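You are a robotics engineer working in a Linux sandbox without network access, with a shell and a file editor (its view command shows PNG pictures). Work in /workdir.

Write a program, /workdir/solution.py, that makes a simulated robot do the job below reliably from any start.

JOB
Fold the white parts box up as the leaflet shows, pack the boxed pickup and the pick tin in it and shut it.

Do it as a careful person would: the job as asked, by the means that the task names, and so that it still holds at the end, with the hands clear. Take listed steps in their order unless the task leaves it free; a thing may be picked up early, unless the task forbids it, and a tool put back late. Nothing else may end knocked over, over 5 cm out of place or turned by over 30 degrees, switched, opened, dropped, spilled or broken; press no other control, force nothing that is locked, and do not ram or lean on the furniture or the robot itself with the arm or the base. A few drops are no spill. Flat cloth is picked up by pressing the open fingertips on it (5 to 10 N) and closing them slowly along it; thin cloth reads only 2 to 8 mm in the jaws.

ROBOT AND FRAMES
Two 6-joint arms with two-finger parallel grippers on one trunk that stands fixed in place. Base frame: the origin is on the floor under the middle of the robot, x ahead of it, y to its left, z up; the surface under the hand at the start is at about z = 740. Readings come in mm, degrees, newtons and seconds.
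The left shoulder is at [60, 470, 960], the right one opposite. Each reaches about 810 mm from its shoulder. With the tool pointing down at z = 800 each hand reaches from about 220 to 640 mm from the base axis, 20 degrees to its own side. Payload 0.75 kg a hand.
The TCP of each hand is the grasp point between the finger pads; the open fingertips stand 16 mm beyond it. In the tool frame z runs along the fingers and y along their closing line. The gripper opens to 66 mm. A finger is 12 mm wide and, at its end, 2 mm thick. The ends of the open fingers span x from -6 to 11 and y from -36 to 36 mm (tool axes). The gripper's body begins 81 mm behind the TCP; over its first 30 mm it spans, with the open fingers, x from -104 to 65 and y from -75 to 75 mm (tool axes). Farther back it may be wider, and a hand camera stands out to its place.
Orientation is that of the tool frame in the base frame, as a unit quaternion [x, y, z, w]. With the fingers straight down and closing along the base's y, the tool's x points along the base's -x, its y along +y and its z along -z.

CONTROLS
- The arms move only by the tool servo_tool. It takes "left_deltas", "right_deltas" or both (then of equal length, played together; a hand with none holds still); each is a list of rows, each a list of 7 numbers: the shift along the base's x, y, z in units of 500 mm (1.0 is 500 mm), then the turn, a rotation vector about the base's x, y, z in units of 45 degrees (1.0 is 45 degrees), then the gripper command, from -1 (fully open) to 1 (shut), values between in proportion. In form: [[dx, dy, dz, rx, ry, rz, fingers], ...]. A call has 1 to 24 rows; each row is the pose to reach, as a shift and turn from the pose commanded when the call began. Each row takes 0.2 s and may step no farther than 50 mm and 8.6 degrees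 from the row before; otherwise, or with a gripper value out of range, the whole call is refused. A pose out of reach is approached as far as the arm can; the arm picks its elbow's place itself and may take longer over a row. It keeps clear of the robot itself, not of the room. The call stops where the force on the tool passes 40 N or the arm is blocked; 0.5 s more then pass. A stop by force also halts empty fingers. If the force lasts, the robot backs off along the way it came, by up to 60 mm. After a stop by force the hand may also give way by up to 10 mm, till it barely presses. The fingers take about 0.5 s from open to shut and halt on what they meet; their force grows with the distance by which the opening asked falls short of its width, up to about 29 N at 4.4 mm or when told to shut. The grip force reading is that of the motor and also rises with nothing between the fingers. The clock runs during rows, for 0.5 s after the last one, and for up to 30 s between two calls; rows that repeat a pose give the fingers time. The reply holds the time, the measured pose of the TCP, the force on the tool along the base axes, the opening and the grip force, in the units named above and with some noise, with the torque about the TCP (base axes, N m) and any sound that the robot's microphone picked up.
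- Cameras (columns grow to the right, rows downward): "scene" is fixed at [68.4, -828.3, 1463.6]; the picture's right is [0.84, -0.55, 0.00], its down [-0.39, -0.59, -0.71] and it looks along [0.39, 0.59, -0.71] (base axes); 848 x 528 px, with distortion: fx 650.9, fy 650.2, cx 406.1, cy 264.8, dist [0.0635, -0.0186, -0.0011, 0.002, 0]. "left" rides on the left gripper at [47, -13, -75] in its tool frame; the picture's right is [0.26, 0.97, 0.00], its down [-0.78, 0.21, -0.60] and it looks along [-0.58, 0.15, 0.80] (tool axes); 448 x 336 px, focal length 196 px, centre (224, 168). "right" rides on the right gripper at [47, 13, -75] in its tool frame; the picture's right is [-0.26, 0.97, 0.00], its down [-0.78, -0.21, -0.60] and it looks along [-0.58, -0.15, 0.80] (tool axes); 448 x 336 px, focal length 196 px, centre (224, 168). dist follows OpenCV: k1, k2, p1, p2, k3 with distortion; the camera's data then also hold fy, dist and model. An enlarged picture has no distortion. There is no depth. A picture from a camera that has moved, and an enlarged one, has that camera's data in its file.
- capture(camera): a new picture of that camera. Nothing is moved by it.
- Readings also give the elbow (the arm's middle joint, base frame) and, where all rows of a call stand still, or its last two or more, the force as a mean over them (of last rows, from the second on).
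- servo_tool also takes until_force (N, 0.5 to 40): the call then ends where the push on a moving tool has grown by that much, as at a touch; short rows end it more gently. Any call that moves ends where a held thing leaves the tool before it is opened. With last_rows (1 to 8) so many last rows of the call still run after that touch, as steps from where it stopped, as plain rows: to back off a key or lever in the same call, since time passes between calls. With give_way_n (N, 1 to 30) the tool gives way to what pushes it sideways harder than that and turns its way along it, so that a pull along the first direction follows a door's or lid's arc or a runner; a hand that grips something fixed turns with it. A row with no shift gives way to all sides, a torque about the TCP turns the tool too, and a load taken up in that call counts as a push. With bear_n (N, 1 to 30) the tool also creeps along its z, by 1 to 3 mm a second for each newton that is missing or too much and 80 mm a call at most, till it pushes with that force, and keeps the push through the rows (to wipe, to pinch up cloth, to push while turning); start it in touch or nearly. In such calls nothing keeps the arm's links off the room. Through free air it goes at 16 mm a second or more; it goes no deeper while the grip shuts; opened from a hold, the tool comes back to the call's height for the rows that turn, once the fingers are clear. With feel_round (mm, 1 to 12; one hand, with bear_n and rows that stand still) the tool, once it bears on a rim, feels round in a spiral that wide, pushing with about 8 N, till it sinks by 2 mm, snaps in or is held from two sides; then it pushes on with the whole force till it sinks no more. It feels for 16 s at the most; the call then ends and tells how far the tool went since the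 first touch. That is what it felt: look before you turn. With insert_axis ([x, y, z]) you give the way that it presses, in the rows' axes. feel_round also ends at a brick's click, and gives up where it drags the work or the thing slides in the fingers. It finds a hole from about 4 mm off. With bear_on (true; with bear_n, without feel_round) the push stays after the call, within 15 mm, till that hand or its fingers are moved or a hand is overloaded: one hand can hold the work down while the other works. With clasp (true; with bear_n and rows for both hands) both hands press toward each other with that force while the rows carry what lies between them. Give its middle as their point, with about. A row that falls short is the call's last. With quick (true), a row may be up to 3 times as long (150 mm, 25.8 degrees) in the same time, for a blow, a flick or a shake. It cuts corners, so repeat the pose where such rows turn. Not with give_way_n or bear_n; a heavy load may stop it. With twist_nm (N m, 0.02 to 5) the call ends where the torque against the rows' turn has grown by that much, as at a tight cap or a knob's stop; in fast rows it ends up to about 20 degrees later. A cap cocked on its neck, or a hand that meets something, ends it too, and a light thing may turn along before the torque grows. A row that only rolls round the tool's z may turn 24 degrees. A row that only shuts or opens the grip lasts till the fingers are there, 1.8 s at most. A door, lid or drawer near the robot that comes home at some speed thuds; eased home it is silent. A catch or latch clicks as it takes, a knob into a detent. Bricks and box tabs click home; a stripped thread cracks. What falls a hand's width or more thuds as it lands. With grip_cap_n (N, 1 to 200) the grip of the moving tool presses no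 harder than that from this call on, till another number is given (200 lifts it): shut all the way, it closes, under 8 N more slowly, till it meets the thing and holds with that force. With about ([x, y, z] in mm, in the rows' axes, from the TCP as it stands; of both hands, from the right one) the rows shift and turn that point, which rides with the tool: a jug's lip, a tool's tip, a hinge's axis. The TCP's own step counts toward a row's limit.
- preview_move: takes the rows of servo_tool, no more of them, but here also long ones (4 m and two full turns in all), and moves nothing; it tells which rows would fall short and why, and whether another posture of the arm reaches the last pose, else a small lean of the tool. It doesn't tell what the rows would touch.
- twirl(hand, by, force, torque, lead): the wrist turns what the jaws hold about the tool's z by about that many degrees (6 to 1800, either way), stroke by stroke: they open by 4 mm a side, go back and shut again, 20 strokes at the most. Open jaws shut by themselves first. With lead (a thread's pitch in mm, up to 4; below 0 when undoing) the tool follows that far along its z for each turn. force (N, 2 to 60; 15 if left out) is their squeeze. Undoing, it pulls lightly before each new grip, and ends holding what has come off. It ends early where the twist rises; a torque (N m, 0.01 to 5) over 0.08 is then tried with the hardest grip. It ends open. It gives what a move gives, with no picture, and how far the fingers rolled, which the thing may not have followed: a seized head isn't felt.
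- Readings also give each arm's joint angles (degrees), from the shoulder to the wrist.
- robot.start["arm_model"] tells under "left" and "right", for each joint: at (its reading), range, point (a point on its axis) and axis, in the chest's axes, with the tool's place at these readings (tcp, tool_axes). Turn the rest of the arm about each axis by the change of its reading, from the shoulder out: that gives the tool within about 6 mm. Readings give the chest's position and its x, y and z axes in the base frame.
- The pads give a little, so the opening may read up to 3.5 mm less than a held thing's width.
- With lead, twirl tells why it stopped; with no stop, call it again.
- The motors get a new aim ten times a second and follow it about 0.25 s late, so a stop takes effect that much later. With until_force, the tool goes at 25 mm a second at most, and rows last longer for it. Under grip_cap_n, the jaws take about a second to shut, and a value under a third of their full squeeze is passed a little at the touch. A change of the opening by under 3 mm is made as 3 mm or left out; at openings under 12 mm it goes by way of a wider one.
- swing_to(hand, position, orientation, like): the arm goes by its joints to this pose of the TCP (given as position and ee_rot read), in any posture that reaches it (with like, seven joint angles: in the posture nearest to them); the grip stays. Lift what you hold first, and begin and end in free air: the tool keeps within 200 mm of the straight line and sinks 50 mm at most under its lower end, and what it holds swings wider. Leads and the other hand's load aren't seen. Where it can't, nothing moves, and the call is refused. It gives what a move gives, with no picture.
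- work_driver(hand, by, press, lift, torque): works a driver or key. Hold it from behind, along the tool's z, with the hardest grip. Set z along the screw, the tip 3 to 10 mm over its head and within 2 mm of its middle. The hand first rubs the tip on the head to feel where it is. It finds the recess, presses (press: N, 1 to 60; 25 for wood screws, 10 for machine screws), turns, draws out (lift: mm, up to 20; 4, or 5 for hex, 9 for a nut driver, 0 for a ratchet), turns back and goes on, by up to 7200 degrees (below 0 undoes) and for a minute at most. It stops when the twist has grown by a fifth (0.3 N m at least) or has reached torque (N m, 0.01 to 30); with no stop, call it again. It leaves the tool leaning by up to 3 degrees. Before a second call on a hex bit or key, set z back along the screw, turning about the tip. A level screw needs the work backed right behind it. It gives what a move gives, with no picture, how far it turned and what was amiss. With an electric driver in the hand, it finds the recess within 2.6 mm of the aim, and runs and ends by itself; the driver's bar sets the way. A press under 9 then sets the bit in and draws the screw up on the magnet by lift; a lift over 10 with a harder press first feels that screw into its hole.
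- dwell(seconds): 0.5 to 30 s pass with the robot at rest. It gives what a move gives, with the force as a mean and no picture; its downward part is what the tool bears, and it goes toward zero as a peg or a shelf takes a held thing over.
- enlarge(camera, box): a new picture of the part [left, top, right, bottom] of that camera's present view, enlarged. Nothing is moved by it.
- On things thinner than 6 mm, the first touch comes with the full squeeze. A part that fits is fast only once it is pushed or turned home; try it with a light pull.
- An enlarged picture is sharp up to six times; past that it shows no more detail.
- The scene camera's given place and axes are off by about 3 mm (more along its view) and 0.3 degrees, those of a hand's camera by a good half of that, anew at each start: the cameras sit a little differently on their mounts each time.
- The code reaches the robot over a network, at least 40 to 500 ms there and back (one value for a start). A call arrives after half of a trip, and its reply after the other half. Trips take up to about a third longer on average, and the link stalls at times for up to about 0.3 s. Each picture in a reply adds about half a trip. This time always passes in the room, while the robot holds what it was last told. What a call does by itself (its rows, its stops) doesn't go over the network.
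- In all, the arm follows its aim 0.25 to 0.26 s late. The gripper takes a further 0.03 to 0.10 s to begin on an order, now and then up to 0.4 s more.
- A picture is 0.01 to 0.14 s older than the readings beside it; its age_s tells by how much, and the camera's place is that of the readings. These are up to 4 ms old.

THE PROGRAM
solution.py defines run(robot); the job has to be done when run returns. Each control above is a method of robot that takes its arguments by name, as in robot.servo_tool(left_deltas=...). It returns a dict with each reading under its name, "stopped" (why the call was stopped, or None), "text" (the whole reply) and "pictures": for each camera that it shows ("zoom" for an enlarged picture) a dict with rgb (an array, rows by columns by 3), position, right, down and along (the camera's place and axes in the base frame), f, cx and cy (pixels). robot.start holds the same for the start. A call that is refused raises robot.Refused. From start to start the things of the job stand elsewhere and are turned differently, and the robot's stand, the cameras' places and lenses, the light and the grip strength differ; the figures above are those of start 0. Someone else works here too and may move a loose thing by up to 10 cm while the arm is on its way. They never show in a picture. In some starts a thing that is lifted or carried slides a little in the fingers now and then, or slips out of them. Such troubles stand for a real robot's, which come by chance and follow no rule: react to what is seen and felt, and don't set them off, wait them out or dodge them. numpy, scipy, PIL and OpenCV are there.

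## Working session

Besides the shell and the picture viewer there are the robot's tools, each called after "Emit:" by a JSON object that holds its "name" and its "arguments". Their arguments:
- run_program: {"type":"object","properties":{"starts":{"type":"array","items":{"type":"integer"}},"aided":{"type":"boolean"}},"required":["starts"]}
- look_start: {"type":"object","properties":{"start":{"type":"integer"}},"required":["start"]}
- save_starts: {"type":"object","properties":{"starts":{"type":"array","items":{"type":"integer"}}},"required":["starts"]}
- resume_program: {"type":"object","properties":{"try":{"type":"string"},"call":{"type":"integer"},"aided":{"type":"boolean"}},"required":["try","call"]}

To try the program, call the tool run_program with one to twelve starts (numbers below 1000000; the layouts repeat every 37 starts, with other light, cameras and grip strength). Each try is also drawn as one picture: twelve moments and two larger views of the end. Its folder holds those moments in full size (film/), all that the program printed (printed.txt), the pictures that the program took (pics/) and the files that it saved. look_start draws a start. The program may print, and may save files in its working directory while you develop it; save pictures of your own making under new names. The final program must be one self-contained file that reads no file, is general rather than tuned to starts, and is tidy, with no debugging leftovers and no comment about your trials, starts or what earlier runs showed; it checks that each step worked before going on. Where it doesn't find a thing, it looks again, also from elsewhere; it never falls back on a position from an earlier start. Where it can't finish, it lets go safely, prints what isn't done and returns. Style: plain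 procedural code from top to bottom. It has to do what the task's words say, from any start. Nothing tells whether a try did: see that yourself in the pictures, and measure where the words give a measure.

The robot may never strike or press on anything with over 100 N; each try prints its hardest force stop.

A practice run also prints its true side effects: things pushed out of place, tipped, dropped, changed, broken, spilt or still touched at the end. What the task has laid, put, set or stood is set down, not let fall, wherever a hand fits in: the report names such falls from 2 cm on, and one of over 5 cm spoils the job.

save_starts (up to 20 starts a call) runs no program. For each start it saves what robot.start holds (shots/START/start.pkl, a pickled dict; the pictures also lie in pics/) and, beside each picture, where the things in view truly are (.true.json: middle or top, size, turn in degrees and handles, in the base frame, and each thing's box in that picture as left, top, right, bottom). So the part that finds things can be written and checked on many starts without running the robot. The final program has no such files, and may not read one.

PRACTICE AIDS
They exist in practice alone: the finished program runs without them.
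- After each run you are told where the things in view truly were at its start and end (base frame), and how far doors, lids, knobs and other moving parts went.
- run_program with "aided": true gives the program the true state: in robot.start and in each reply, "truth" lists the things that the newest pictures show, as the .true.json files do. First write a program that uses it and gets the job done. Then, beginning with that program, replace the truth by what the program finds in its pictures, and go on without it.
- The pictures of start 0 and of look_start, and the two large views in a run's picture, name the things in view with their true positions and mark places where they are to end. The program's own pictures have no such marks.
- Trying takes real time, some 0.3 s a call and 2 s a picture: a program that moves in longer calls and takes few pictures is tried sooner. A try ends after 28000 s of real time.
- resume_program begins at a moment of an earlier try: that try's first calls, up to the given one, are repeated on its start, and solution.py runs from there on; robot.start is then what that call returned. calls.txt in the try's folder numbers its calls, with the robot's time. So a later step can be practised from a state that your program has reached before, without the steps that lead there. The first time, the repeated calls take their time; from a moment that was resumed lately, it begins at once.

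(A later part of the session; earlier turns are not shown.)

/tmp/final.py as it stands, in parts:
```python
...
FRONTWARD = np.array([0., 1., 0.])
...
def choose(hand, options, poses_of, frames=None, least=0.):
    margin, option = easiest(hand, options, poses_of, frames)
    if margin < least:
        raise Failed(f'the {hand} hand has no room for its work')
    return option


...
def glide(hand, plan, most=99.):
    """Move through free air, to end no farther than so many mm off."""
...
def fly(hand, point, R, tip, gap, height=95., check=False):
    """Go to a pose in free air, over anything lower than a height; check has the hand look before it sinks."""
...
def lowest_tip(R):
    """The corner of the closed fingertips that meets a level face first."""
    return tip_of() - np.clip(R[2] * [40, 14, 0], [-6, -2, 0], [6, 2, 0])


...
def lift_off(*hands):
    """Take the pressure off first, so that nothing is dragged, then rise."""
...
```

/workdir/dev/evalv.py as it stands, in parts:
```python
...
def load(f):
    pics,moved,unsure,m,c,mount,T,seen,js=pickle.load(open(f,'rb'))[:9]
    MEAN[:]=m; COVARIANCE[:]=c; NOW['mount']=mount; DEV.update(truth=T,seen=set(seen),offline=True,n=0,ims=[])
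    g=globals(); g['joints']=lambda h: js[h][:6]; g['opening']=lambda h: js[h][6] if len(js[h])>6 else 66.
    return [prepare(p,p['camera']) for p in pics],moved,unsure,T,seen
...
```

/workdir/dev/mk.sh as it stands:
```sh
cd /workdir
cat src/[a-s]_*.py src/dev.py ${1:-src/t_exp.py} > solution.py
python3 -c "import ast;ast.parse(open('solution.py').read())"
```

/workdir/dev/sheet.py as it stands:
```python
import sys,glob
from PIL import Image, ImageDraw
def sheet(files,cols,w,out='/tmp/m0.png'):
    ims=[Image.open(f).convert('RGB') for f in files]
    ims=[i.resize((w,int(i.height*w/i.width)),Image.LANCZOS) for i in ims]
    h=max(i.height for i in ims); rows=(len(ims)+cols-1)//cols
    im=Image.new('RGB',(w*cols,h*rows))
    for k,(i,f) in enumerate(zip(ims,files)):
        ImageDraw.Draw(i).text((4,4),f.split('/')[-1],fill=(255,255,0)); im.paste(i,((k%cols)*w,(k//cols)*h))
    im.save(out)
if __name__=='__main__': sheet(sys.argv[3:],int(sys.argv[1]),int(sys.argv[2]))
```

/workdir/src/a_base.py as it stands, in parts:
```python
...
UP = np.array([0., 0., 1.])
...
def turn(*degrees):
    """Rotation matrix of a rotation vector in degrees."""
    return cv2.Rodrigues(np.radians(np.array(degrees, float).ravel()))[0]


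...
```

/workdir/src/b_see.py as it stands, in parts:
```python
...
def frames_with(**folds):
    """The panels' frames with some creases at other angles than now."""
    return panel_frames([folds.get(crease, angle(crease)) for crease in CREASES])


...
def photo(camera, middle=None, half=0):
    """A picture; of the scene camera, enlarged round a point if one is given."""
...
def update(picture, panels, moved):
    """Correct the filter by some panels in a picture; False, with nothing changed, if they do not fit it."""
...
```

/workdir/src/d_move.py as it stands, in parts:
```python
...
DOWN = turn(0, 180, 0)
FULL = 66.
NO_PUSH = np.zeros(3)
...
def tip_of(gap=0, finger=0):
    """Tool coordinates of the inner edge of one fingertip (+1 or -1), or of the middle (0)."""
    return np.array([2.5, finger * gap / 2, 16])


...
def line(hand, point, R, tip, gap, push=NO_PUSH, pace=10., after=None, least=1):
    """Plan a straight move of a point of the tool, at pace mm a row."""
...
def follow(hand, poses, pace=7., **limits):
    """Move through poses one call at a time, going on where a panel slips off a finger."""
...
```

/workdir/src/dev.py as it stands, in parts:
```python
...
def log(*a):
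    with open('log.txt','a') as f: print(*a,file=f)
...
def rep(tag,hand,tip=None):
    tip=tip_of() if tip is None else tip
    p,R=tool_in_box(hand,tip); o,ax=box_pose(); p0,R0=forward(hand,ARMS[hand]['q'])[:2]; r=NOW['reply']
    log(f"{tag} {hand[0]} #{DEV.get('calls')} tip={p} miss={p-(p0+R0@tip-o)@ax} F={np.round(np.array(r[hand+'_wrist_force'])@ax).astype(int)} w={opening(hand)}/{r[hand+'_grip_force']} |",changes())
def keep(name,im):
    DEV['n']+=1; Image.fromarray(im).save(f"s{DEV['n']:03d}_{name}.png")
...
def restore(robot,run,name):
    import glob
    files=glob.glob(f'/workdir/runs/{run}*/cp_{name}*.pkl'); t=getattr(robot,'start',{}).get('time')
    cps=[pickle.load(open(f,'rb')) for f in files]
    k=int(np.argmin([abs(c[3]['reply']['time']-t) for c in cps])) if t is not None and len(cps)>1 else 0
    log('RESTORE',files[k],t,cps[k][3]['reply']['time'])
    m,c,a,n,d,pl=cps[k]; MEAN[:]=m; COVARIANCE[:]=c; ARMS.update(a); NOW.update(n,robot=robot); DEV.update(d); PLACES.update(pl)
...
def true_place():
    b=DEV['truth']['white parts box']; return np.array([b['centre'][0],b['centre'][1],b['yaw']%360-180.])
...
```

View /tmp/m0.png

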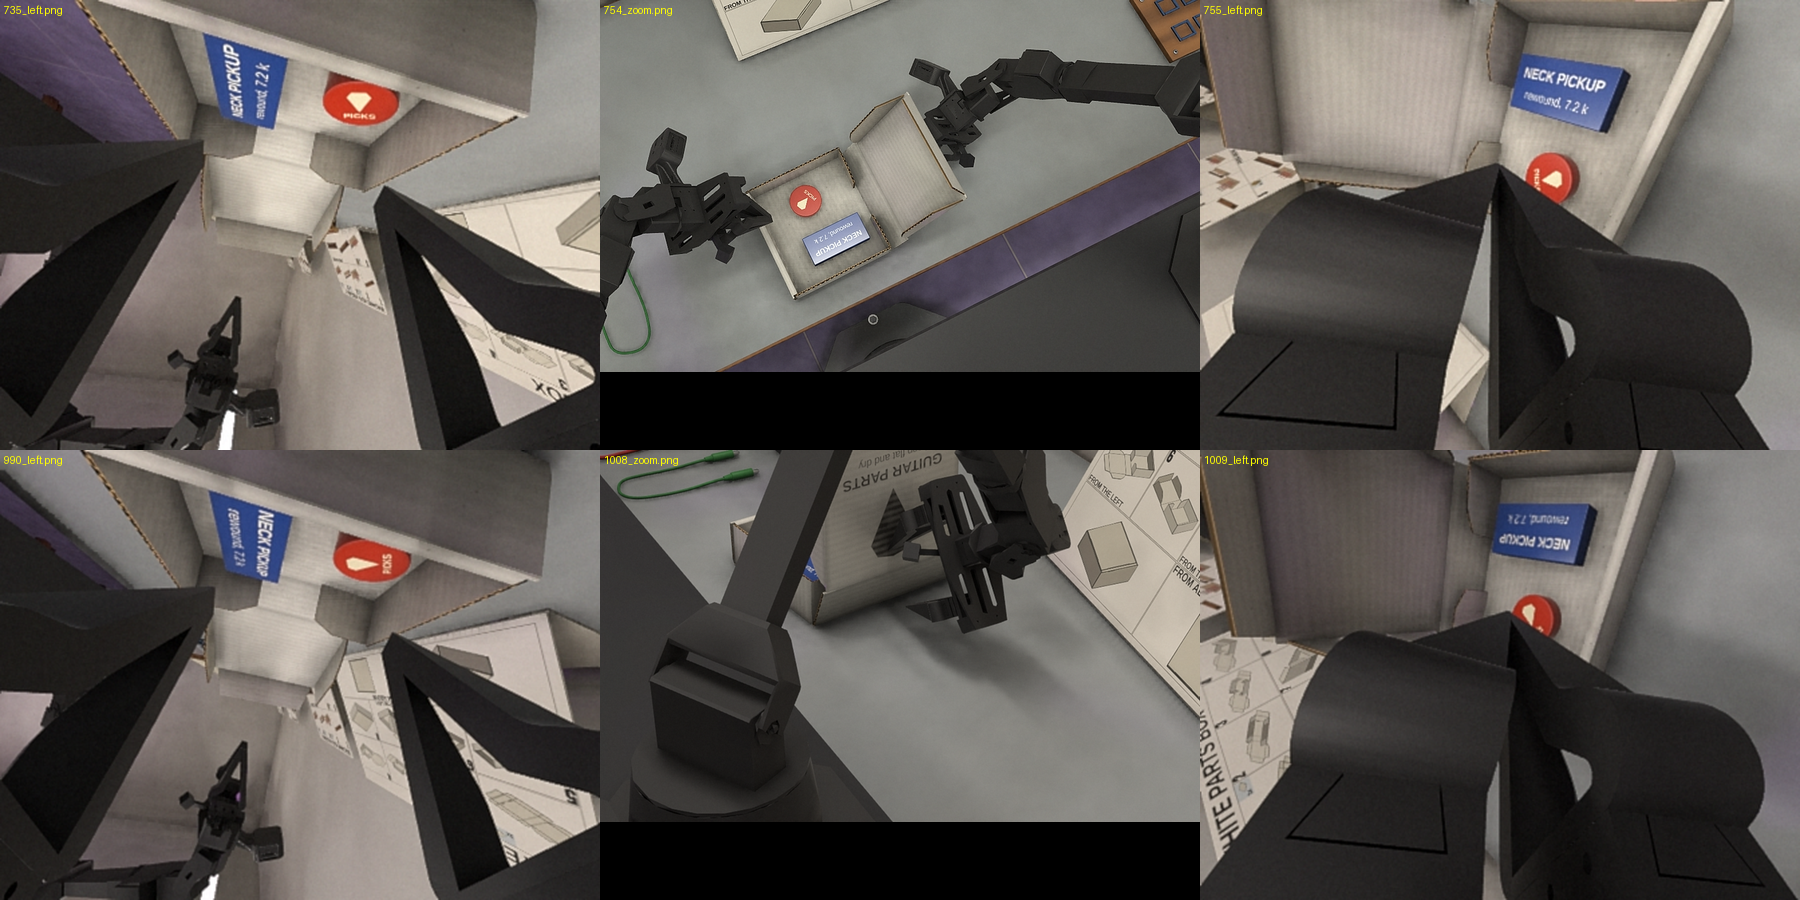

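```bash
cd /workdir; cat src/t_full.txt; cat dev/dev.py 2>/dev/null | head -150; ls dev src; cat src/i_run.py
```

```text
whole_job=run
def run(robot):
    DEV.update(most=4); note(robot.start); DEV['calls']=0
    whole_job(robot)
dev:
bites.py
dry.py
dry2.py
ed.py
evali.py
evall.py
evalt.py
evalv.py
evalw.py
fake.py
final.py
item_view.py
kin.py
last.sh
lg.sh
map.py
mk.sh
replay.py
roll.py
room_test.py
sheet.py
true_pose.npy
util.py
vis.py
why.py
xlib.py

src:
a_base.py
b_see.py
c_room.py
d_move.py
dev.py
e_plan.py
f_fold.py
g_pack.py
h_lid.py
i_run.py
t_exp.py
t_full.txt
t_trial.txt
# ---------------------------------------------------------------- the job

SIDE_WORK, FRONT_WORK, PACKING, LID_WORK = -95., -35., 10., -55.    # the floor's y at which each part is in reach


def survey():
    """With the arms aside, find the blank and the things to pack, and map the bench."""
    find_blank(0)
    picture = photo('scene')
    for item in ITEMS:
        see_item(picture, item)
    map_room(picture)


def get_ready():
    survey()
    for hand in HANDS:
        calibrate(hand)
    survey()


def raise_sides():
    if min(angle('far side'), angle('near side')) < 60:
        clear_way()
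    for side in ('far', 'near'):
        fold_up('right', side + ' side', 62, 147, SIDE_WORK)
    for side, overfold in (('far', 155.5), ('near', 157.)):
        for _ in range(4):
            if angle(side + ' side') < 87.8:
                bring_to(SIDE_WORK)
                hold_down('left', [(0, 160), (0, 110)])
                overfold = press_side('right', side, overfold) + np.clip(90 - angle(side + ' side'), 0, 5)
        if angle(side + ' side') < 85:
            raise Failed(f'the {side} side does not stay upright')
    let_go()


def turn_ears_in():
    for end, hand, holder, y in (('back', 'right', 'left', SIDE_WORK), ('front', 'left', 'right', FRONT_WORK)):
        for side in ('near', 'far') if end == 'back' else ('far', 'near'):
            ear = f'{side} {end} ear'
            for _ in range(5):
                if angle(ear) < 86:
                    bring_to(y, ear)
                    hold_down(holder, [(0, v * np.sign(SHOULDER[holder][1])) for v in (60, 110)])
                    fold_ear(hand, side, end)
            if angle(ear) < 86:
                raise Failed(f'the {ear} does not stay in')
        let_go()


def close_front():
    if angle('front') < 10:
        NOW['clicks'] = 0
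        curl_inner_wall()
    bring_to(FRONT_WORK)
    hold_down('right', [(0, -50), (0, -110)])
    checkpoint('curled')  # DEV
    for attempt in itertools.count():
        curl = angle('top') + angle('inner')
        if curl >= 75 or curl >= 42 and angle('front') >= 28:
            break
        if attempt == 5:
            raise Failed('the front wall does not stay bent')
        if angle('front') < 28:
            raise_front('left')
        else:
            break_wall_top('left')
        hold_down('right', [(0, -50), (0, -110)])
    checkpoint('broken')  # DEV
    if angle('front') < 80 and not roll_front('left'):
        expect(FOLD['top'], 55, 4)
        raise Failed('the inner wall does not go down')
    square = [FOLD[crease] for crease in ('front', 'far side', 'near side', 'far front ear', 'near front ear')]
    expect(square + [FOLD['top'], FOLD['inner']], [89.5] * 5 + [80, 99], [.7] * 5 + [4, 4])
    if not lock_front('left'):
        expect(FOLD['top'], 55, 4)
        raise Failed('the tabs do not click home')
    expect(square + [FOLD['top'], FOLD['inner']], 89.7, .3)
    let_go()


def raise_wings_and_flap():
    for wing in ('far wing', 'near wing'):
        fold_up('right', wing, 90, 168, FRONT_WORK)
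    fold_up('right', 'flap', 50, 100, FRONT_WORK)
    near = view_from('right', np.array([0., -215, 110]))
    park('right')
    if not look([close_up()] + [near] * bool(near), 3, SPRUNG[raise_wings_and_flap]):
        raise Failed('the box is not where it was')
    if min(angle('far wing'), angle('near wing')) < 87 or angle('flap') < 47:
        raise Failed('the wings and the flap do not stay up')


def let_go():
    """Take the pressure off, back each hand out the way its fingers point, and park it."""
    for hand in ('right', 'left'):
        point, R = tool_in_box(hand, tip_of())
        if hand == 'left' and any(holding(item) for item in ITEMS):
            play({hand: line(hand, np.r_[point[:2], 6], R, tip_of(), 0, pace=5)}, until_force=8)
            settle(hand)
            point = tool_in_box(hand, tip_of())[0]
        if point[2] < 150:
            if ARMS[hand]['torque'].any():
                lift_off(hand)
            point, R = tool_in_box(hand, tip_of())
            gap = min(FULL, max(ARMS[hand]['gap'], opening(hand) + 8 * (opening(hand) > 2)))
            plan = line(hand, point, R, tip_of(), gap, least=2)
            away = above(hand, point - 45 * R[:, 2] + 15 * UP, R, tip_of(), 0)
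            play({hand: line(hand, away, R, tip_of(), gap, pace=15, after=plan)})
        park(hand)


STEPS = (get_ready, raise_sides, turn_ears_in, close_front, raise_wings_and_flap, pack, shut)
SIDES_AND_EARS = carried_by('far side') + carried_by('near side')
SPRUNG = {      # creases that may stand anywhere in these ranges when a step is broken off
    raise_sides: {crease: (-2, 96) if 'side' in crease else (-44, 4) for crease in SIDES_AND_EARS},
    turn_ears_in: {crease: (76, 96) if 'side' in crease else (-44, 104) for crease in SIDES_AND_EARS},
    close_front: {'front': (-2, 92), 'inner': (-10, 66)},
    raise_wings_and_flap: {'far wing': (-2, 96), 'near wing': (-2, 96), 'flap': (-2, 80)},
    shut: {'back': (-2, 92), 'lid': (-8, 96), 'flap': (20, 95)}}


def work(step):
    """Do a step, with a fresh look before each new attempt; False if it cannot be done."""
    for attempt in range(4):
        try:
            log('STEP', step.__name__, attempt)  # DEV
            NOW['retrying'] = attempt > 0
            if attempt:
                let_go()
                find_blank(8, SPRUNG.get(step))
            step()
            checkpoint(step.__name__)  # DEV
            return True
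        except Exception as trouble:
            print(f'{step.__name__}: {trouble}')
            log('FAILED', trouble, '' if isinstance(trouble, Failed) else __import__('traceback').format_exc())  # DEV
            DEV['fails'] = DEV.get('fails', 0) + 1  # DEV
            if DEV.get('strict') or DEV['fails'] > DEV.get('most', 99): return False  # DEV
    return False


def run(robot):
    start_up(robot)
    for hand in HANDS:
        choose_parking(hand)
    for number, step in enumerate(STEPS):
        if not work(step):
            print('Not done:', ', '.join(step.__name__.replace('_', ' ') for step in STEPS[number:]))
            with contextlib.suppress(Failed):
                let_go()
            return
    print('The box is folded, packed and shut.')
```

```bash
cd /workdir; cat src/dev.py; cat src/b_see.py
```

```text
import pickle, time
from PIL import Image
np.set_printoptions(precision=1,suppress=True,linewidth=220)
DEV=dict(truth={},n=0,fresh=set(),seen=set())
def log(*a):
    with open('log.txt','a') as f: print(*a,file=f)
TRUE={'left side':'far side','right side':'near side','left front ear':'far front ear','right front ear':'near front ear','left back ear':'far back ear','right back ear':'near back ear','front wall':'front','wall top':'top','inner wall':'inner','back wall':'back','lid':'lid','left lid wing':'far wing','right lid wing':'near wing','lid flap':'flap'}
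SHORT=dict(zip(TRUE.values(),'Sf Sn Eff Efn Ebf Ebn F T I B L Wf Wn P'.split()))
def note(r):
    DEV['calls']=DEV.get('calls',0)+1
    if 'truth' in r: DEV['fresh']=set()
    if 'left_position' in r: DEV['seen']=set()
    for t in r.get('truth',[]):
        k=t['name'].replace('white parts box ',''); k=TRUE.get(k,k); DEV['truth'][k]=t; DEV['fresh'].add(k); DEV['seen'].add(k)
    if r.get('stopped'): log('   STOP',r['stopped'][:200])
    if 'left_position' in r:
        for h in HANDS:
            f=np.array(r[h+'_wrist_force'])
            if np.linalg.norm(f)>33: log(f'   force {h} #{DEV["calls"]}',f)
        for l in r['text'].split('\n'):
            if l.strip() and not l.startswith(('left_','right_','time','chest','left joints','right joints','stop','truth')): log('   >>',l[:250])
def truth():
    T=DEV['truth']
    if 'white parts box' not in T: return ''
    b=T['white parts box']
    return ' '.join(f"{v}={T[k]['now']:.0f}" for k,v in SHORT.items() if k in DEV['fresh'] and abs(T[k]['now'])>0.5)+(f" box={b['centre'][0]:.0f},{b['centre'][1]:.0f},{b['centre'][2]:.0f},{(b['yaw']%360)-180:.0f} t{b['tilt']}" if 'white parts box' in DEV['fresh'] else '')
def belief():
    sd=np.sqrt(np.diag(COVARIANCE))
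    return ' '.join(f"{v}={angle(k):.0f}"+(f"~{sd[FOLD[k]]:.0f}" if sd[FOLD[k]]>1.5 else '') for k,v in SHORT.items() if abs(angle(k))>1)+f" box={MEAN[0]:.1f},{MEAN[1]:.1f},{MEAN[2]:.1f}"
def rep(tag,hand,tip=None):
    tip=tip_of() if tip is None else tip
    p,R=tool_in_box(hand,tip); o,ax=box_pose(); p0,R0=forward(hand,ARMS[hand]['q'])[:2]; r=NOW['reply']
    log(f"{tag} {hand[0]} #{DEV.get('calls')} tip={p} miss={p-(p0+R0@tip-o)@ax} F={np.round(np.array(r[hand+'_wrist_force'])@ax).astype(int)} w={opening(hand)}/{r[hand+'_grip_force']} |",changes())
def keep(name,im):
    DEV['n']+=1; Image.fromarray(im).save(f"s{DEV['n']:03d}_{name}.png")
def overlay(c,x,shown,good):
    k=2 if c['rgb'].shape[1]<500 else 1; im=cv2.resize(np.ascontiguousarray(c['rgb']),None,fx=k,fy=k,interpolation=cv2.INTER_CUBIC)
    if len(shown):
        eye,R,fr=view_of(c,x); at=pixels(c,(edge_points(eye,fr)[0][shown]-eye)@R)
        for p,g in zip(at,good): cv2.circle(im,tuple(int(v) for v in np.round((p+.5)*k-.5)),1,(0,255,0) if g else (255,0,0),-1)
    return im
def show_fit(c,x,shown,good,moved):
    DEV.setdefault('fits',[]).append(f"{c['camera'][0]}{good.sum()}/{len(shown)}")
    if DEV.get('offline'): DEV.setdefault('ims',[]).append((c,x.copy(),shown,good))
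def keep_look(pictures,moved,unsure):
    DEV['fits']=[]; DEV['before']=MEAN.copy()
    if DEV.get('offline'): return
    DEV['n']+=1
    pickle.dump(([dict((k,v) for k,v in c.items() if k not in('grey','free','open')) for c in pictures],moved,unsure,MEAN.copy(),COVARIANCE.copy(),NOW['mount'],dict(DEV['truth']),set(DEV['seen']),{h:np.r_[joints(h),opening(h)] for h in HANDS}),open(f"p{DEV['n']:03d}.pkl",'wb'))
def done_look(fits,unsure):
    T=DEV['truth']; errs={k:angle(k)-T[k]['now'] for k in CREASES if k in DEV['seen']}
    out=f"  look{DEV['n']} {'' if fits else 'NOFIT '}{' '.join(DEV['fits'])} "+' '.join(f"{SHORT[k]}={angle(k):.0f}~{doubt(k):.0f}"+(f"({T[k]['now']:.0f})" if k in T else '') for k in CREASES if k in unsure or abs(errs.get(k,0))>4)
    if 'white parts box' in T: out+=f" box={MEAN[:3]} off={MEAN[:3]-true_place()}"
    bad=[k for k in errs if abs(errs[k])>5]
    if bad and fits: out+=' BAD'
    if DEV.get('assist') and not DEV.get('offline'):
        for k in bad: expect(FOLD[k],T[k]['now'],1.5)
    log(out); DEV['seen']=set()
def snap(name,at=(0,0,0),half=150):
    o,ax=box_pose(); c=photo('scene',o+ax@np.array(at,float),half); keep(name,c['rgb']); return c
def from_truth():
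    note(NOW['robot'].start); DEV['calls']=0; b=DEV['truth']['white parts box']; MEAN[:3]=b['centre'][0],b['centre'][1],b['yaw']%360-180
import os
def checkpoint(name):
    pickle.dump((MEAN.copy(),COVARIANCE.copy(),ARMS,{k:v for k,v in NOW.items() if k!='robot'},DEV,PLACES),open(f"cp_{name}_{DEV['calls']}.pkl",'wb')); log(f"CHECKPOINT {name} call {DEV['calls']}")
def restore(robot,run,name):
    import glob
    files=glob.glob(f'/workdir/runs/{run}*/cp_{name}*.pkl'); t=getattr(robot,'start',{}).get('time')
    cps=[pickle.load(open(f,'rb')) for f in files]
    k=int(np.argmin([abs(c[3]['reply']['time']-t) for c in cps])) if t is not None and len(cps)>1 else 0
    log('RESTORE',files[k],t,cps[k][3]['reply']['time'])
    m,c,a,n,d,pl=cps[k]; MEAN[:]=m; COVARIANCE[:]=c; ARMS.update(a); NOW.update(n,robot=robot); DEV.update(d); PLACES.update(pl)
def felt(hand,tip):
    q=joints(hand); qc=inverse(hand,*ARMS[hand]['command'])+MEAN[ERRORS[hand][:6]]; sag,fr=sag_and_friction(hand,q,ARMS[hand]['torque'])
    lead=qc+sag+ARMS[hand]['sag']-q-fr*ARMS[hand]['way']; p,R,ax,pts=forward(hand,q); J=np.cross(ax,p+R@tip-pts)/1000
    w=1/(STIFFNESS*(fr+.08)); return np.linalg.lstsq(J*w[:,None],lead*STIFFNESS*w,rcond=None)[0]@box_pose()[1]
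def true_place():
    b=DEV['truth']['white parts box']; return np.array([b['centre'][0],b['centre'][1],b['yaw']%360-180.])
def probe(hand,poses):
    p0,R0=ARMS[hand]['command']
    r=NOW['robot'].preview_move(**{hand+'_deltas':[[*map(float,(p-p0)/500),*map(float,turn_of(R@R0.T)/45),-1.] for p,R in poses]}); DEV['calls']+=1
    return r['text']
def show_room(c,bare,behind):
    im=from_above(c,c['rgb']); im[bare]=im[bare]*.7+[0,70,0]; im[behind]=im[behind]*.6+[100,0,0]; im[cells([NOW['edge'],0])[0]]=255,255,0
    keep('room',np.uint8(im[::-1,::-1].clip(0,255))); log('  edge',NOW['edge'])
def item_truth(item):
    t=DEV['truth'].get({'pickup':'boxed pickup','tin':'pick tin'}[item]); return None if t is None else np.r_[t['centre'],t['yaw'],t['tilt']]
def show_item(c,item,fits):
    log(f"  see {item} {c['camera'][0]}",[(p[:3],round(float(m),1)) for p,m in fits],'||',item_truth(item))
    if not DEV.get('offline'):
        DEV['n']+=1; pickle.dump((dict((k,v) for k,v in c.items() if k not in('grey','free','open')),MEAN.copy(),item,NOW['mount'],dict(DEV['truth'])),open(f"i{DEV['n']:03d}.pkl",'wb'))
def changes():
    T=DEV['truth']; last=DEV.setdefault('last',{}); out=[]
    for k,v in SHORT.items():
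        if k in T and abs(T[k]['now']-last.get(k,0))>(.7 if k in('front','far side','near side') else 1.5): last[k]=T[k]['now']; out.append(f"{v}={last[k]:.0f}")
    if 'white parts box' in T:
        p=np.r_[true_place(),T['white parts box']['tilt']]
        if np.abs(p-last.get('box',0)).max()>1.5: last['box']=p; out.append('box=%.0f,%.0f,%.0f t%.0f'%tuple(p))
    return ' '.join(out)

def fine(tag,hand='left'):
    T=DEV['truth']
    if 'white parts box' not in T: return
    b=T['white parts box']; r=NOW['reply']; p,R=tool_in_box(hand,tip_of())
    log(tag,f"tip={p} lean={np.degrees(np.arcsin(-R[1,2])):.1f} F={np.round(np.array(r[hand+'_wrist_force'])@box_pose()[1])} w={opening(hand)}/{r[hand+'_grip_force']}",' '.join(f"{SHORT[k]}={T[k]['now']:.1f}" for k in ('front','top','inner') if k in T),b['centre'],b['tilt'])

def doubt(crease):
    return np.sqrt(COVARIANCE[FOLD[crease], FOLD[crease]])
# ---------------------------------------------------------------- seeing the blank
# One Kalman filter holds the blank's place, its creases, each arm's joint and camera errors and
# the scene camera's error. Pictures correct it through the blank's cut edges.

PLACE = np.arange(3)
FOLD = {name: 3 + i for i, name in enumerate(CREASES)}
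ERRORS = {'left': np.arange(17, 29), 'right': np.arange(29, 41), 'scene': np.arange(41, 47)}
JITTER = np.arange(47, 53)
ARM_SPREAD = [1.2, .5, .5, 3, 3, 3] + [2] * 3 + [.2] * 3
MEAN = np.zeros(53)
COVARIANCE = np.diag(np.square([30, 30, 5] + [.05] * 14 + ARM_SPREAD * 2 + [4] * 3 + [.3] * 3 + [1] * 6))


def expect(index, value, spread):
    """Forget what was known about some of the filter's values."""
    index = np.atleast_1d(index)
    if value is not None:
        MEAN[index] = value
    COVARIANCE[index, :] = COVARIANCE[:, index] = 0
    COVARIANCE[index, index] = np.square(spread)


def angle(crease):
    return MEAN[FOLD[crease]]


def frames_with(**folds):
    """The panels' frames with some creases at other angles than now."""
    return panel_frames([folds.get(crease, angle(crease)) for crease in CREASES])


def box_pose(x=MEAN):
    return np.array([x[0], x[1], BENCH]), turn(0, 0, x[2])


def in_box(points):
    origin, axes = box_pose()
    return (np.asarray(points, float) - origin) @ axes


def camera_axes(picture):
    return np.array(picture['position'], float), np.array([picture[k] for k in ('right', 'down', 'along')], float).T


def camera_pose(picture, x=MEAN):
    """True place and axes of a picture's camera, in the base frame."""
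    camera = picture['camera']
    error = x[ERRORS[camera]]
    if camera == 'scene':
        eye, R = camera_axes(picture)
        return eye + error[:3], turn(error[3:]) @ R
    p, R = forward(camera, picture['joints'] + error[:6])[:2]
    place, axes = NOW['mount'][camera]
    return p + R @ (place + error[6:9]), R @ turn(error[9:]) @ axes


def pixels(picture, seen):
    """Pixels of points given in the camera's axes."""
    depth = np.maximum(seen[..., 2], 1e-3)
    x, y = seen[..., 0] / depth, seen[..., 1] / depth
    if picture.get('dist') is not None:
        k1, k2, p1, p2, k3 = picture['dist']
        r2 = np.minimum(x * x + y * y, 2)
        gain = 1 + r2 * (k1 + r2 * (k2 + r2 * k3))
        x, y = x * gain + 2 * p1 * x * y + p2 * (r2 + 2 * x * x), y * gain + p1 * (r2 + 2 * y * y) + 2 * p2 * x * y
    return np.stack([picture['cx'] - .5 + picture['f'] * x,
                     picture['cy'] - .5 + picture.get('fy', picture['f']) * y], -1)


def project(picture, points):
    eye, R = camera_pose(picture)
    return pixels(picture, (points - eye) @ R)


def sample(image, xy):
    xy = np.asarray(xy, np.float32)
    rows = xy.reshape(-1, xy.shape[-2], 2)
    return cv2.remap(image, rows[..., 0], rows[..., 1], cv2.INTER_LINEAR).reshape(xy.shape[:-1] + image.shape[2:])


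def behind_robot(picture):
    """Mask of the pixels that the arms cover, by their joint angles."""
    mask, (eye, R) = np.zeros(picture['grey'].shape, np.uint8), camera_pose(picture)
    ball = np.array([unit(way) for way in itertools.product((-1, 0, 1), repeat=3) if any(way)])
    for hand in HANDS:
        middles, radii = arm_balls(hand, picture['camera'] == hand)
        for seen in (middles[:, None] + radii[:, None, None] * ball - eye) @ R:
            if (seen[:, 2] > .2 * np.linalg.norm(seen, axis=1)).all():
                cv2.fillConvexPoly(mask, cv2.convexHull(np.int32(pixels(picture, seen))), 1)
    return mask


def prepare(picture, camera):
    """Add the joint readings, a grey image and masks of what the dark robot leaves free."""
    picture = dict(picture, camera=camera)
    if camera != 'scene':
        (eye, R), (place, axes) = camera_axes(picture), NOW['mount'][camera]
        picture['joints'] = inverse(camera, eye - R @ axes.T @ place, R @ axes.T)
    rgb = np.asarray(picture['rgb'], np.float32)
    white = np.percentile(rgb.min(2), 95)
    picture['grey'] = cv2.GaussianBlur(rgb.min(2), (0, 0), .7) / white
    dark = cv2.morphologyEx(np.uint8(rgb.max(2) < .3 * white), cv2.MORPH_OPEN, np.ones((9, 9), np.uint8))
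    dark |= behind_robot(picture) & (cv2.blur(rgb.max(2), (5, 5)) < .5 * white)
    for name, size in (('free', 9), ('open', 1)):
        picture[name] = np.pad(1 - np.float32(cv2.dilate(dark, np.ones((size, size), np.uint8)))[2:-2, 2:-2], 2)
    return picture


def photo(camera, middle=None, half=0):
    """A picture; of the scene camera, enlarged round a point if one is given."""
    if middle is None:
        reply = NOW['robot'].capture(camera=camera)
        note(reply)  # DEV
        return prepare(reply['pictures'][camera], camera)
    corners = project(NOW['overview'], middle + half * np.array([(a, b, 0) for a in (-1, 1) for b in (-1, 1)]))
    centre, size = corners.mean(0), np.array(NOW['overview']['grey'].shape[::-1])
    extent = size * min(1, (np.ptp(corners, axis=0) / size).max())
    corner = np.clip(centre - extent / 2, 0, size - extent)
    reply = NOW['robot'].enlarge(camera='scene', box=[int(v) for v in np.r_[corner, corner + extent]])
    note(reply)  # DEV
    return prepare(reply['pictures']['zoom'], 'scene')


def view_of(picture, x):
    """The camera's place and axes in the box frame, and the panels' frames, by the values x."""
    (eye, R), (origin, axes) = camera_pose(picture, x), box_pose(x)
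    return (eye - origin) @ axes + x[JITTER[:3]], turn(x[JITTER[3:]]) @ axes.T @ R, panel_frames(x[3:17])


def edge_points(eye, frames):
    """The edge points on the faces that look at the eye, with tangent, outward and face normal."""
    place, along, out, face = np.zeros((4,) + EDGE_PLACE.shape)
    for name, (R, shift) in frames.items():
        own = EDGES_OF[name]
        place[own], face[own] = EDGE_PLACE[own] @ R.T + shift, R[:, 2]
        along[own], out[own] = EDGE_ALONG[own] @ R.T, EDGE_OUT[own] @ R.T
    face *= np.sign(((eye - place) * face).sum(1))[:, None]
    return place + HALF_CARD * face, along, out, face


def outlined(eye, frames):
    """The numbers of the edge points that stand out from an eye: cut edges and far-folded creases that nothing hides."""
    place, _, _, face = edge_points(eye, frames)
    beyond, inner = np.zeros((2,) + place.shape)
    for name, (R, _) in frames.items():
        beyond[EDGES_TO[name]] = inner[EDGES_OF[name]] = R[:, 2]
    corner = ((face * inner).sum(1) < 0) & ((beyond * inner).sum(1) < .4) & (((eye - place) * beyond).sum(1) > 0)
    shown = np.nonzero(EDGE_CUT | corner)[0]
    for name, (R, shift) in frames.items():
        a, e = (place[shown] - shift) @ R, (eye - shift) @ R
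        part = a[:, 2] / (a[:, 2] - e[2] + 1e-9)
        normal, distance = OUTLINES[name]
        outside = ((a[:, :2] + part[:, None] * (e - a)[:, :2]) @ normal.T - distance).max(1)
        shown = shown[(part <= 0) | (part >= 1) | (outside > 2.5) | (EDGE_PANEL[shown] == name) | (EDGE_BEYOND[shown] == name)]
    return shown


def edges_in_view(picture, x, panels):
    """Of some panels' edge points that should show: the numbers, pixels and outward image normals,
    how wide the cut looks beside each, and whether its face looks up into the light."""
    eye, R, frames = view_of(picture, x)
    shown = outlined(eye, frames)
    shown = shown[np.isin(EDGE_PANEL[shown], panels)]
    place, along, out, face = [column[shown] for column in edge_points(eye, frames)]
    seen = (place - eye) @ R
    at, distance = pixels(picture, seen), np.linalg.norm(seen, axis=1)
    normal = (pixels(picture, seen + along @ R) - at)[:, ::-1] * [1, -1]
    cut_shows = ((eye - place) * out).sum(1) > .2 * distance
    normal *= np.sign((normal * (pixels(picture, seen + (out - cut_shows[:, None] * face) @ R) - at)).sum(1))[:, None]
    normal /= np.linalg.norm(normal, axis=1)[:, None] + 1e-9
    width = ((pixels(picture, seen - 2 * HALF_CARD * face @ R) - at) * normal).sum(1).clip(0, 12) * EDGE_CUT[shown]
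    facing = cut_shows & EDGE_CUT[shown] | (((eye - place) * face).sum(1) > np.where(EDGE_CUT[shown], .06, .2) * distance)
    free = sample(picture['free'], np.clip(np.vstack([at, (0, 0)]), -9, 9999)[None])[0, :-1] > .99
    return [column[(seen[:, 2] > 15) & facing & free] for column in (shown, at, normal, width, face[:, 2] > .8)]


def contrast(picture, edges, offsets):
    """How much an edge shows at some offsets along each point's normal. The grey falls from a face
    to its cut; beyond the cut of a shaded face it may rise again."""
    _, at, normal, width, lit = edges
    along = normal[:, None, ::-1] * [1, -1]

    def fall(line):
        inside, outside = [sum(sample(picture['grey'], line + s * normal[:, None] + k * along) for k in (-1, 0, 1)) / 3
                           for s in (-1, 1)]
        return (inside - outside) * (sample(picture['free'], line) > .99), inside

    line = at[:, None] + np.asarray(offsets)[:, None] * normal[:, None]
    (drop, inside), (beyond, _) = fall(line), fall(line + width[:, None, None] * normal[:, None])
    return np.where(lit[:, None], drop * (inside > .45), drop.clip(0) - beyond.clip(None, 0))


def match(picture, edges, reach):
    """Offset of the nearest clear edge along each normal, and whether there is one."""
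    offsets = np.arange(-reach - .5, reach + .6, .5)
    shows = contrast(picture, edges, offsets)
    before, middle, after = shows[:, :-2], shows[:, 1:-1], shows[:, 2:]
    peak = (middle >= before) & (middle > after) & (middle > .045) & (before > 0) & (after > 0)
    score = peak * np.minimum(middle, .15) * np.exp(-.7 * (offsets[1:-1] / reach) ** 2)
    best = np.arange(len(shows)), score.argmax(1)
    shift = .25 * (before - after)[best] / np.minimum((before - 2 * middle + after)[best], -1e-6)
    return offsets[1:-1][best[1]] + shift, score[best] > 0


def fit_edges(picture, start, panels, reach):
    """Iterated Kalman update from the values start; gives values, covariance and what matched."""
    used = np.r_[PLACE, 3:17, ERRORS[picture['camera']], JITTER]
    prior = np.linalg.inv(COVARIANCE)
    x = start.copy()
    for reach in [r for r in (18, 12, 8, 5, 3, 2) if r <= reach]:
        edges = edges_in_view(picture, x, panels)
        shown, at, normal = edges[:3]
        if len(shown) < 10:
            return start, COVARIANCE.copy(), shown, np.zeros(len(shown), bool)
        offset, found = match(picture, edges, reach)
        J = np.zeros((len(shown), len(x)))
        for i in used:
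            eye, R, frames = view_of(picture, x + .05 * np.eye(len(x))[i])
            J[:, i] = ((pixels(picture, (edge_points(eye, frames)[0][shown] - eye) @ R) - at) * normal).sum(1) / .05
        step, scale = np.zeros(len(x)), max(reach / 4, .5)
        for _ in range(8):
            weight = found / (1 + ((offset - J @ step) / scale) ** 2) ** 2 / (4 * scale ** 2)
            covariance = np.linalg.inv(prior + J.T @ (J * weight[:, None]))
            step = covariance @ (J.T @ (weight * offset) - prior @ (x - MEAN))
        x += step
        good = found & (np.abs(offset - J @ step) < 1.2)
    return x, covariance, shown, good


def support(picture, x, panels, width):
    """By how much the edge points of some panels that lie near an edge outweigh those that do not."""
    edges, offsets = edges_in_view(picture, x, panels), np.arange(-width, width + 1.)
    near = (contrast(picture, edges, offsets) if len(edges[0]) else np.zeros((0, len(offsets)))).clip(0, .15)
    return ((near * (1 - .3 * (offsets / width) ** 2)).max(1) - .05).sum()


def scan(pictures, panels, choices, width):
    """The filter's values with all combinations of some choices (index: values), the best supported first."""
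    tries = [MEAN.copy() for _ in itertools.product(*choices.values())]
    for x, values in zip(tries, itertools.product(*choices.values())):
        x[list(choices)] = values
    return sorted(tries, key=lambda x: .01 * np.abs(x - MEAN).sum() - sum(support(p, x, panels, width) for p in pictures))


def update(picture, panels, moved):
    """Correct the filter by some panels in a picture; False, with nothing changed, if they do not fit it."""
    camera, starts = picture['camera'], [MEAN]
    expect(JITTER, 0, [.3] * 3 + [.02] * 3 if camera == 'scene' else [.4] * 3 + [.12] * 3)
    wrist = ERRORS[camera][3:6]
    if camera != 'scene' and COVARIANCE[wrist[0], wrist[0]] > 2:
        starts = scan([picture], panels, dict(zip(wrist, [range(-8, 9, 2)] * 2 + [(-5, 0, 5)])), 5)[:4]
    elif moved > 3:
        steps = np.arange(-round(moved / 2.5), round(moved / 2.5) + 1) * 5.
        starts += scan([picture], panels, {0: MEAN[0] + steps, 1: MEAN[1] + steps}, 4)[:2]
    x, covariance, shown, good = max((fit_edges(picture, start, panels, 12 if moved else 5) for start in starts),
                                     key=lambda fit: fit[3].sum())
    show_fit(picture, x, shown, good, moved)  # DEV
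    fits = good.sum() >= max(30, .45 * len(shown))
    if fits:
        MEAN[:], COVARIANCE[:] = x, covariance
    return fits


def carried_by(crease):
    """A crease's panel and all panels that hang on it."""
    return [crease] + [name for child in CREASES if PANELS[child][0] == crease for name in carried_by(child)]


def sure_panels(unsure):
    return [name for name in PANELS if not any(name in carried_by(crease) for crease in unsure)]


def look(pictures, moved=1., unsure=None):
    """Correct the filter by some pictures; False if the blank fits none of them.
    The blank may have moved by some mm, and unsure gives the least and most that some creases may be at."""
    unsure = unsure or {}
    keep_look(pictures, moved, unsure)  # DEV
    drift = np.r_[moved, moved, moved / 3, [.4] * 14, ([.03] * 6 + [0] * 6) * 2, [0] * 12]
    COVARIANCE[:] += np.diag(np.square(drift))
    fits = False
    for picture in pictures:
        fits |= update(picture, sure_panels(unsure), min(moved, 3) if fits else moved)
    if fits and unsure:
        for crease in sorted(unsure, key=CREASES.index):
            below = [other for other in carried_by(crease)[1:] if other in unsure]
            own = [name for name in carried_by(crease) if 'side' not in crease or name not in below]
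            if below and 'side' not in crease:
                pair = {FOLD[name]: np.arange(unsure[name][0], unsure[name][1] + 1, 4.) for name in (crease, below[0])}
                MEAN[:] = scan(pictures, own, pair, 4)[0]
            x = scan(pictures, own, {FOLD[crease]: np.arange(unsure[crease][0], unsure[crease][1] + 1, 2.)}, 3)[0]
            expect(FOLD[crease], x[FOLD[crease]], 5)
        for picture in pictures:
            update(picture, list(PANELS), 0)
    done_look(fits, unsure)  # DEV
    return fits
```

```bash
cd /workdir; cat > src/t_exp.py <<'EOF'
def which():
    import glob
    t=NOW_START['time']
    best=None
    for f in glob.glob('/workdir/runs/070_start*/cp_raised*.pkl'):
        d=abs(pickle.load(open(f,'rb'))[3]['reply']['time']-t)
        if best is None or d<best[0]: best=(d,f.split('/')[3])
    return best[1]
NOW_START={}
def run(robot):
    NOW_START.update(robot.start)
    restore(robot,which(),'raised')
    hand='left'
    for v,yaws in ((77.5,(90,-90)),(80,(90,-90)),(82,(90,-90)),(84,(90,-90)),(86,(90,-90)),(75,(90,-90))):
        lift_off(hand)
        point = np.array([0, v, 54.5])
        options = [(abs(lean - 48) / 2, turn(-lean, 0, 0) @ turn(0, 0, yaw) @ DOWN) for lean in (42, 48, 54) for yaw in yaws]
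        R = choose(hand, options, lambda R: [(point, R, tip_of(), FULL)], frames_with(back=90, lid=56))
        tip=lowest_tip(R)
        log('AIM',v,'tip',tip,'x axis',R[:,0])
        fly(hand, point + 16*UP, R, tip, FULL, check=True)
        glide(hand, line(hand, point + 6 * UP, R, tip, FULL, pace=4)); rep('  over',hand,tip)
        b0=true_place()
        follow(hand,[(point,R,tip,FULL,NO_PUSH)],3)
        follow(hand,[(point,R,tip,FULL,-5*UP)])
        follow(hand,[(point,R,tip,FULL,-11*UP)])
        follow(hand, [(point, R, tip, FULL, -14 * UP - 2.5 * FRONTWARD)])
        c=photo(hand); log('   box moved',true_place()-b0)
        keep('press%d'%v,c['rgb'])
    lift_off(hand)
EOF
sh dev/mk.sh
```

```text
(no output)
```

Emit:
{"name": "resume_program", "arguments": {"try": "runs/070_start161", "call": 679, "aided": true}}

```text
start 161: the program ran to its end; ended at 1458 s after 63 calls; force stops 0; side effects: none; picture: runs/071_start161/film.png
truly, at the start (base frame, mm): white parts box middle [442.0, -96.0, 741.0], turned -178.0 degrees; boxed pickup middle [490.0, 226.0, 750.0], turned 31.0 degrees; white parts box inside top [442.0, -97.0, 743.0], turned -178.0 degrees; pick tin middle [384.0, 149.0, 749.0], turned 83.0 degrees; green power lead middle [390.0, 371.0, 743.0]; green power plug middle [483.0, 338.0, 745.0], turned -90.0 degrees; white parts box inner wall middle [437.0, 69.0, 741.0], turned to -0.0 degrees (shut 90.0, open 0.0); green power plug middle [483.0, 402.0, 745.0], turned -90.0 degrees; white parts box wall top middle [438.0, 40.0, 741.0], turned to -0.0 degrees (shut 90.0, open 0.0); white parts box right front ear middle [327.0, 8.0, 741.0], turned to -0.0 degrees (shut 90.0, open 0.0); white parts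 box right side middle [330.0, -100.0, 741.0], turned to 0.0 degrees (shut 90.0, open 0.0); white parts box front wall middle [439.0, 12.0, 741.0], turned to -0.0 degrees (shut 90.0, open 0.0); red jack plug middle [473.0, 477.0, 747.0], turned -90.0 degrees; white parts box right back ear middle [334.0, -206.0, 741.0], turned to 0.0 degrees (shut 90.0, open 0.0); white parts box left front ear middle [551.0, 16.0, 741.0], turned to -0.0 degrees (shut 90.0, open 0.0); white parts box back wall middle [446.0, -203.0, 741.0], turned to -0.0 degrees (shut 90.0, open 0.0)
truly, at the end (base frame, mm): white parts box middle [396.0, -42.0, 741.0], turned 179.0 degrees; boxed pickup middle [362.0, -48.0, 753.0], turned 89.0 degrees; white parts box inside top [396.0, -44.0, 743.0], turned 179.0 degrees; pick tin middle [437.0, -34.0, 752.0], turned 24.0 degrees; white parts box wall top middle [398.0, 37.0, 792.0], turned to 93.2 degrees (shut 90.0, open 0.0); white parts box front wall middle [398.0, 40.0, 767.0], turned to 89.5 degrees (shut 90.0, open 0.0); white parts box right side middle [310.0, -41.0, 767.0], turned to 90.7 degrees (shut 90.0, open 0.0); white parts box lid flap middle [392.0, -315.0, 842.0], turned to 56.6 degrees (shut 90.0, open 0.0); white parts box left side middle [483.0, -43.0, 767.0], turned to 89.8 degrees (shut 90.0, open 0.0); white parts box right back ear middle [338.0, -119.0, 767.0], turned to 90.3 degrees (shut 90.0, open 0.0); white parts box left back ear middle [453.0, -120.0, 767.0], turned to 92.2 degrees (shut 90.0, open 0.0); white parts box right lid wing middle [312.0, -235.0, 811.0], turned to 92.8 degrees (shut 90.0, open 0.0); white parts box lid middle [393.0, -241.0, 792.0], turned to -0.9 degrees (shut 90.0, open 0.0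); white parts box left lid wing middle [475.0, -238.0, 811.0], turned to 89.8 degrees (shut 90.0, open 0.0); white parts box back wall middle [395.0, -147.0, 752.0], turned to 23.7 degrees (shut 90.0, open 0.0); green power plug middle [483.0, 338.0, 745.0], turned -90.0 degrees
truly, parts that move: white parts box inner wall turns from 90 (shut) to 0 (open) degrees: -0 at the start, -0.2 to 108.6 on the way, 86 at the end; white parts box wall top turns from 90 (shut) to 0 (open) degrees: -0 at the start, -0 to 97.2 on the way, 93.2 at the end; white parts box right front ear turns from 90 (shut) to 0 (open) degrees: -0 at the start, -72.5 to 172 on the way, 89.6 at the end; white parts box right side turns from 90 (shut) to 0 (open) degrees: 0 at the start, 0 to 161.6 on the way, 90.7 at the end; white parts box front wall turns from 90 (shut) to 0 (open) degrees: -0 at the start, -0.1 to 90.6 on the way, 89.5 at the end; white parts box right back ear turns from 90 (shut) to 0 (open) degrees: 0 at the start, -72.7 to 172 on the way, 90.3 at the end; white parts box left front ear turns from 90 (shut) to 0 (open) degrees: -0 at the start, -44.8 to 172 on the way, 89.6 at the end; white parts box back wall turns from 90 (shut) to 0 (open) degrees: -0 at the start, -0.3 to 49.7 on the way, 23.7 at the end
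```

```bash
cd /workdir; cut -c1-200 runs/071_start161/log.txt; python3 dev/sheet.py 3 600 runs/071_start161/s*press*.png
```

```text
RESTORE /workdir/runs/070_start161/cp_raised_679.pkl 1381.1 1381.1
  choose left margin 25 
AIM 77.5 tip [ 8.5  0.  16. ] x axis [-0.   0.7 -0.7]
  look136 l292/320  box=[394.  -41.8   0.3] off=[-3.   1.2  0.3]
  over l #684 tip=[ 0.1 77.8 58.7] miss=[0. 0. 0.] F=[1 0 1] w=65.9/0.1 | 
    . l #685 tip=[-0.6 77.5 55.2] miss=[-0.6 -0.   0.7] F=[-3  3  4] w=65.9/0.0 | 
    . l #686 tip=[-0.5 77.4 55. ] miss=[-0.5 -0.1  0.5] F=[-2  1 10] w=65.9/0.2 | 
    . l #687 tip=[-0.4 77.1 54.8] miss=[-0.4 -0.4  0.3] F=[-2  1 19] w=65.9/0.0 | 
    . l #688 tip=[-0.5 76.9 54.7] miss=[-0.5 -0.6  0.2] F=[ 0  2 20] w=65.9/0.0 | 
   box moved [ 1. -1.  0.]
  choose left margin 25 
AIM 80 tip [ 8.5  0.  16. ] x axis [-0.   0.7 -0.7]
  look138 l291/330  box=[394.1 -42.6   0.1] off=[-3.9  1.4  0.1]
  over l #694 tip=[ 1.6 79.6 61.9] miss=[0. 0. 0.] F=[-3  3  1] w=65.9/0.0 | 
    . l #695 tip=[ 0.6 79.  55.2] miss=[ 0.6 -1.   0.7] F=[ 0 -1  2] w=65.9/0.1 | 
    . l #696 tip=[ 0.1 82.4 52.2] miss=[ 0.1  2.4 -2.3] F=[1 1 5] w=65.9/0.2 | 
    . l #697 tip=[ 0.4 83.  51. ] miss=[ 0.4  3.  -3.5] F=[ 1  2 15] w=65.9/0.1 | 
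    . l #698 tip=[-0.3 84.  50.3] miss=[-0.3  4.  -4.2] F=[ 2  2 12] w=65.9/0.1 | 
   box moved [0. 0. 0.]
  choose left margin 25 
AIM 82 tip [-3.5  0.  16. ] x axis [-0.  -0.7  0.7]
  look140 l136/142  box=[395.1 -42.4   0.2] off=[-2.9  1.6  0.2]
  over l #705 tip=[ 0.6 82.7 60.4] miss=[0. 0. 0.] F=[1 0 2] w=65.9/0.1 | 
    . l #706 tip=[-2.1 83.5 51.2] miss=[-2.1  1.5 -3.3] F=[-3  3  2] w=65.9/0.1 | 
    . l #707 tip=[-1.6 83.1 50.8] miss=[-1.6  1.1 -3.7] F=[-1  2  9] w=65.9/0.1 | 
    . l #708 tip=[-1.5 83.4 50.2] miss=[-1.5  1.4 -4.3] F=[ 0  0 14] w=65.9/0.0 | 
    . l #709 tip=[-1.4 84.9 48.3] miss=[-1.4  2.9 -6.2] F=[ 2  1 16] w=65.9/0.0 | 
   box moved [0. 0. 0.]
  choose left margin 25 
AIM 84 tip [-3.5  0.  16. ] x axis [-0.  -0.7  0.7]
  look142 l130/139  box=[395.1 -44.1   0.1] off=[-2.9  0.9  0.1]
  over l #715 tip=[ 0.5 84.9 61.5] miss=[0. 0. 0.] F=[-2  2  2] w=65.9/0.1 | box=398,-45,0 t0
    . l #716 tip=[-0.8 83.1 54.4] miss=[-0.8 -0.9 -0.1] F=[-2  2  2] w=65.9/0.1 | 
    . l #717 tip=[-0.5 85.1 49.5] miss=[-0.5  1.1 -5. ] F=[1 0 5] w=65.9/0.1 | 
    . l #718 tip=[-0.6 86.7 47.7] miss=[-0.6  2.7 -6.8] F=[ 1  0 11] w=65.9/0.1 | 
    . l #719 tip=[-0.7 86.6 47.7] miss=[-0.7  2.6 -6.8] F=[ 1  2 14] w=65.9/0.0 | 
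   box moved [0. 0. 0.]
  choose left margin 25 
AIM 86 tip [-3.5  0.  16. ] x axis [-0.  -0.7  0.7]
  look144 l133/139  box=[395.1 -44.3   0.2] off=[-2.9  0.7  0.2]
  over l #725 tip=[ 1.1 86.1 57.9] miss=[0. 0. 0.] F=[-1  3  1] w=65.9/0.1 | 
    . l #726 tip=[ 1.3 85.9 55.2] miss=[ 1.3 -0.1  0.7] F=[0 0 2] w=65.9/0.0 | 
    . l #727 tip=[-0.8 89.9 48.5] miss=[-0.8  3.9 -6. ] F=[0 0 2] w=65.9/0.1 | 
    . l #728 tip=[-2.8 94.6 39.7] miss=[ -2.8   8.6 -14.8] F=[ 0 -1  2] w=65.9/0.1 | 
    . l #729 tip=[-7.6 92.  37.8] miss=[ -7.6   6.  -16.7] F=[0 0 1] w=65.9/0.0 | 
   box moved [0. 0. 0.]
  choose left margin 25 
AIM 75 tip [ 8.5  0.  16. ] x axis [-0.   0.7 -0.7]
  look146 l287/315  box=[394.7 -44.1   0.1] off=[-3.3  0.9  0.1]
  over l #736 tip=[ 0.9 74.9 61.4] miss=[0. 0. 0.] F=[-2  2  1] w=65.9/0.0 | 
    . l #737 tip=[-0.5 73.4 56. ] miss=[-0.5 -1.6  1.5] F=[-1  0  0] w=65.9/0.0 | 
    . l #738 tip=[-0.9 73.7 55.5] miss=[-0.9 -1.3  1. ] F=[ 1 -2  9] w=65.9/0.0 | 
    . l #739 tip=[ 0.2 75.4 55.3] miss=[0.2 0.4 0.8] F=[ 1 -2 14] w=65.9/0.0 | 
    . l #740 tip=[-6.5 72.8 52.6] miss=[-6.5 -2.2 -1.9] F=[ 2 -3 16] w=65.9/0.1 | box=397,-42,-1 t0
   box moved [-1.  3. -1.]
```

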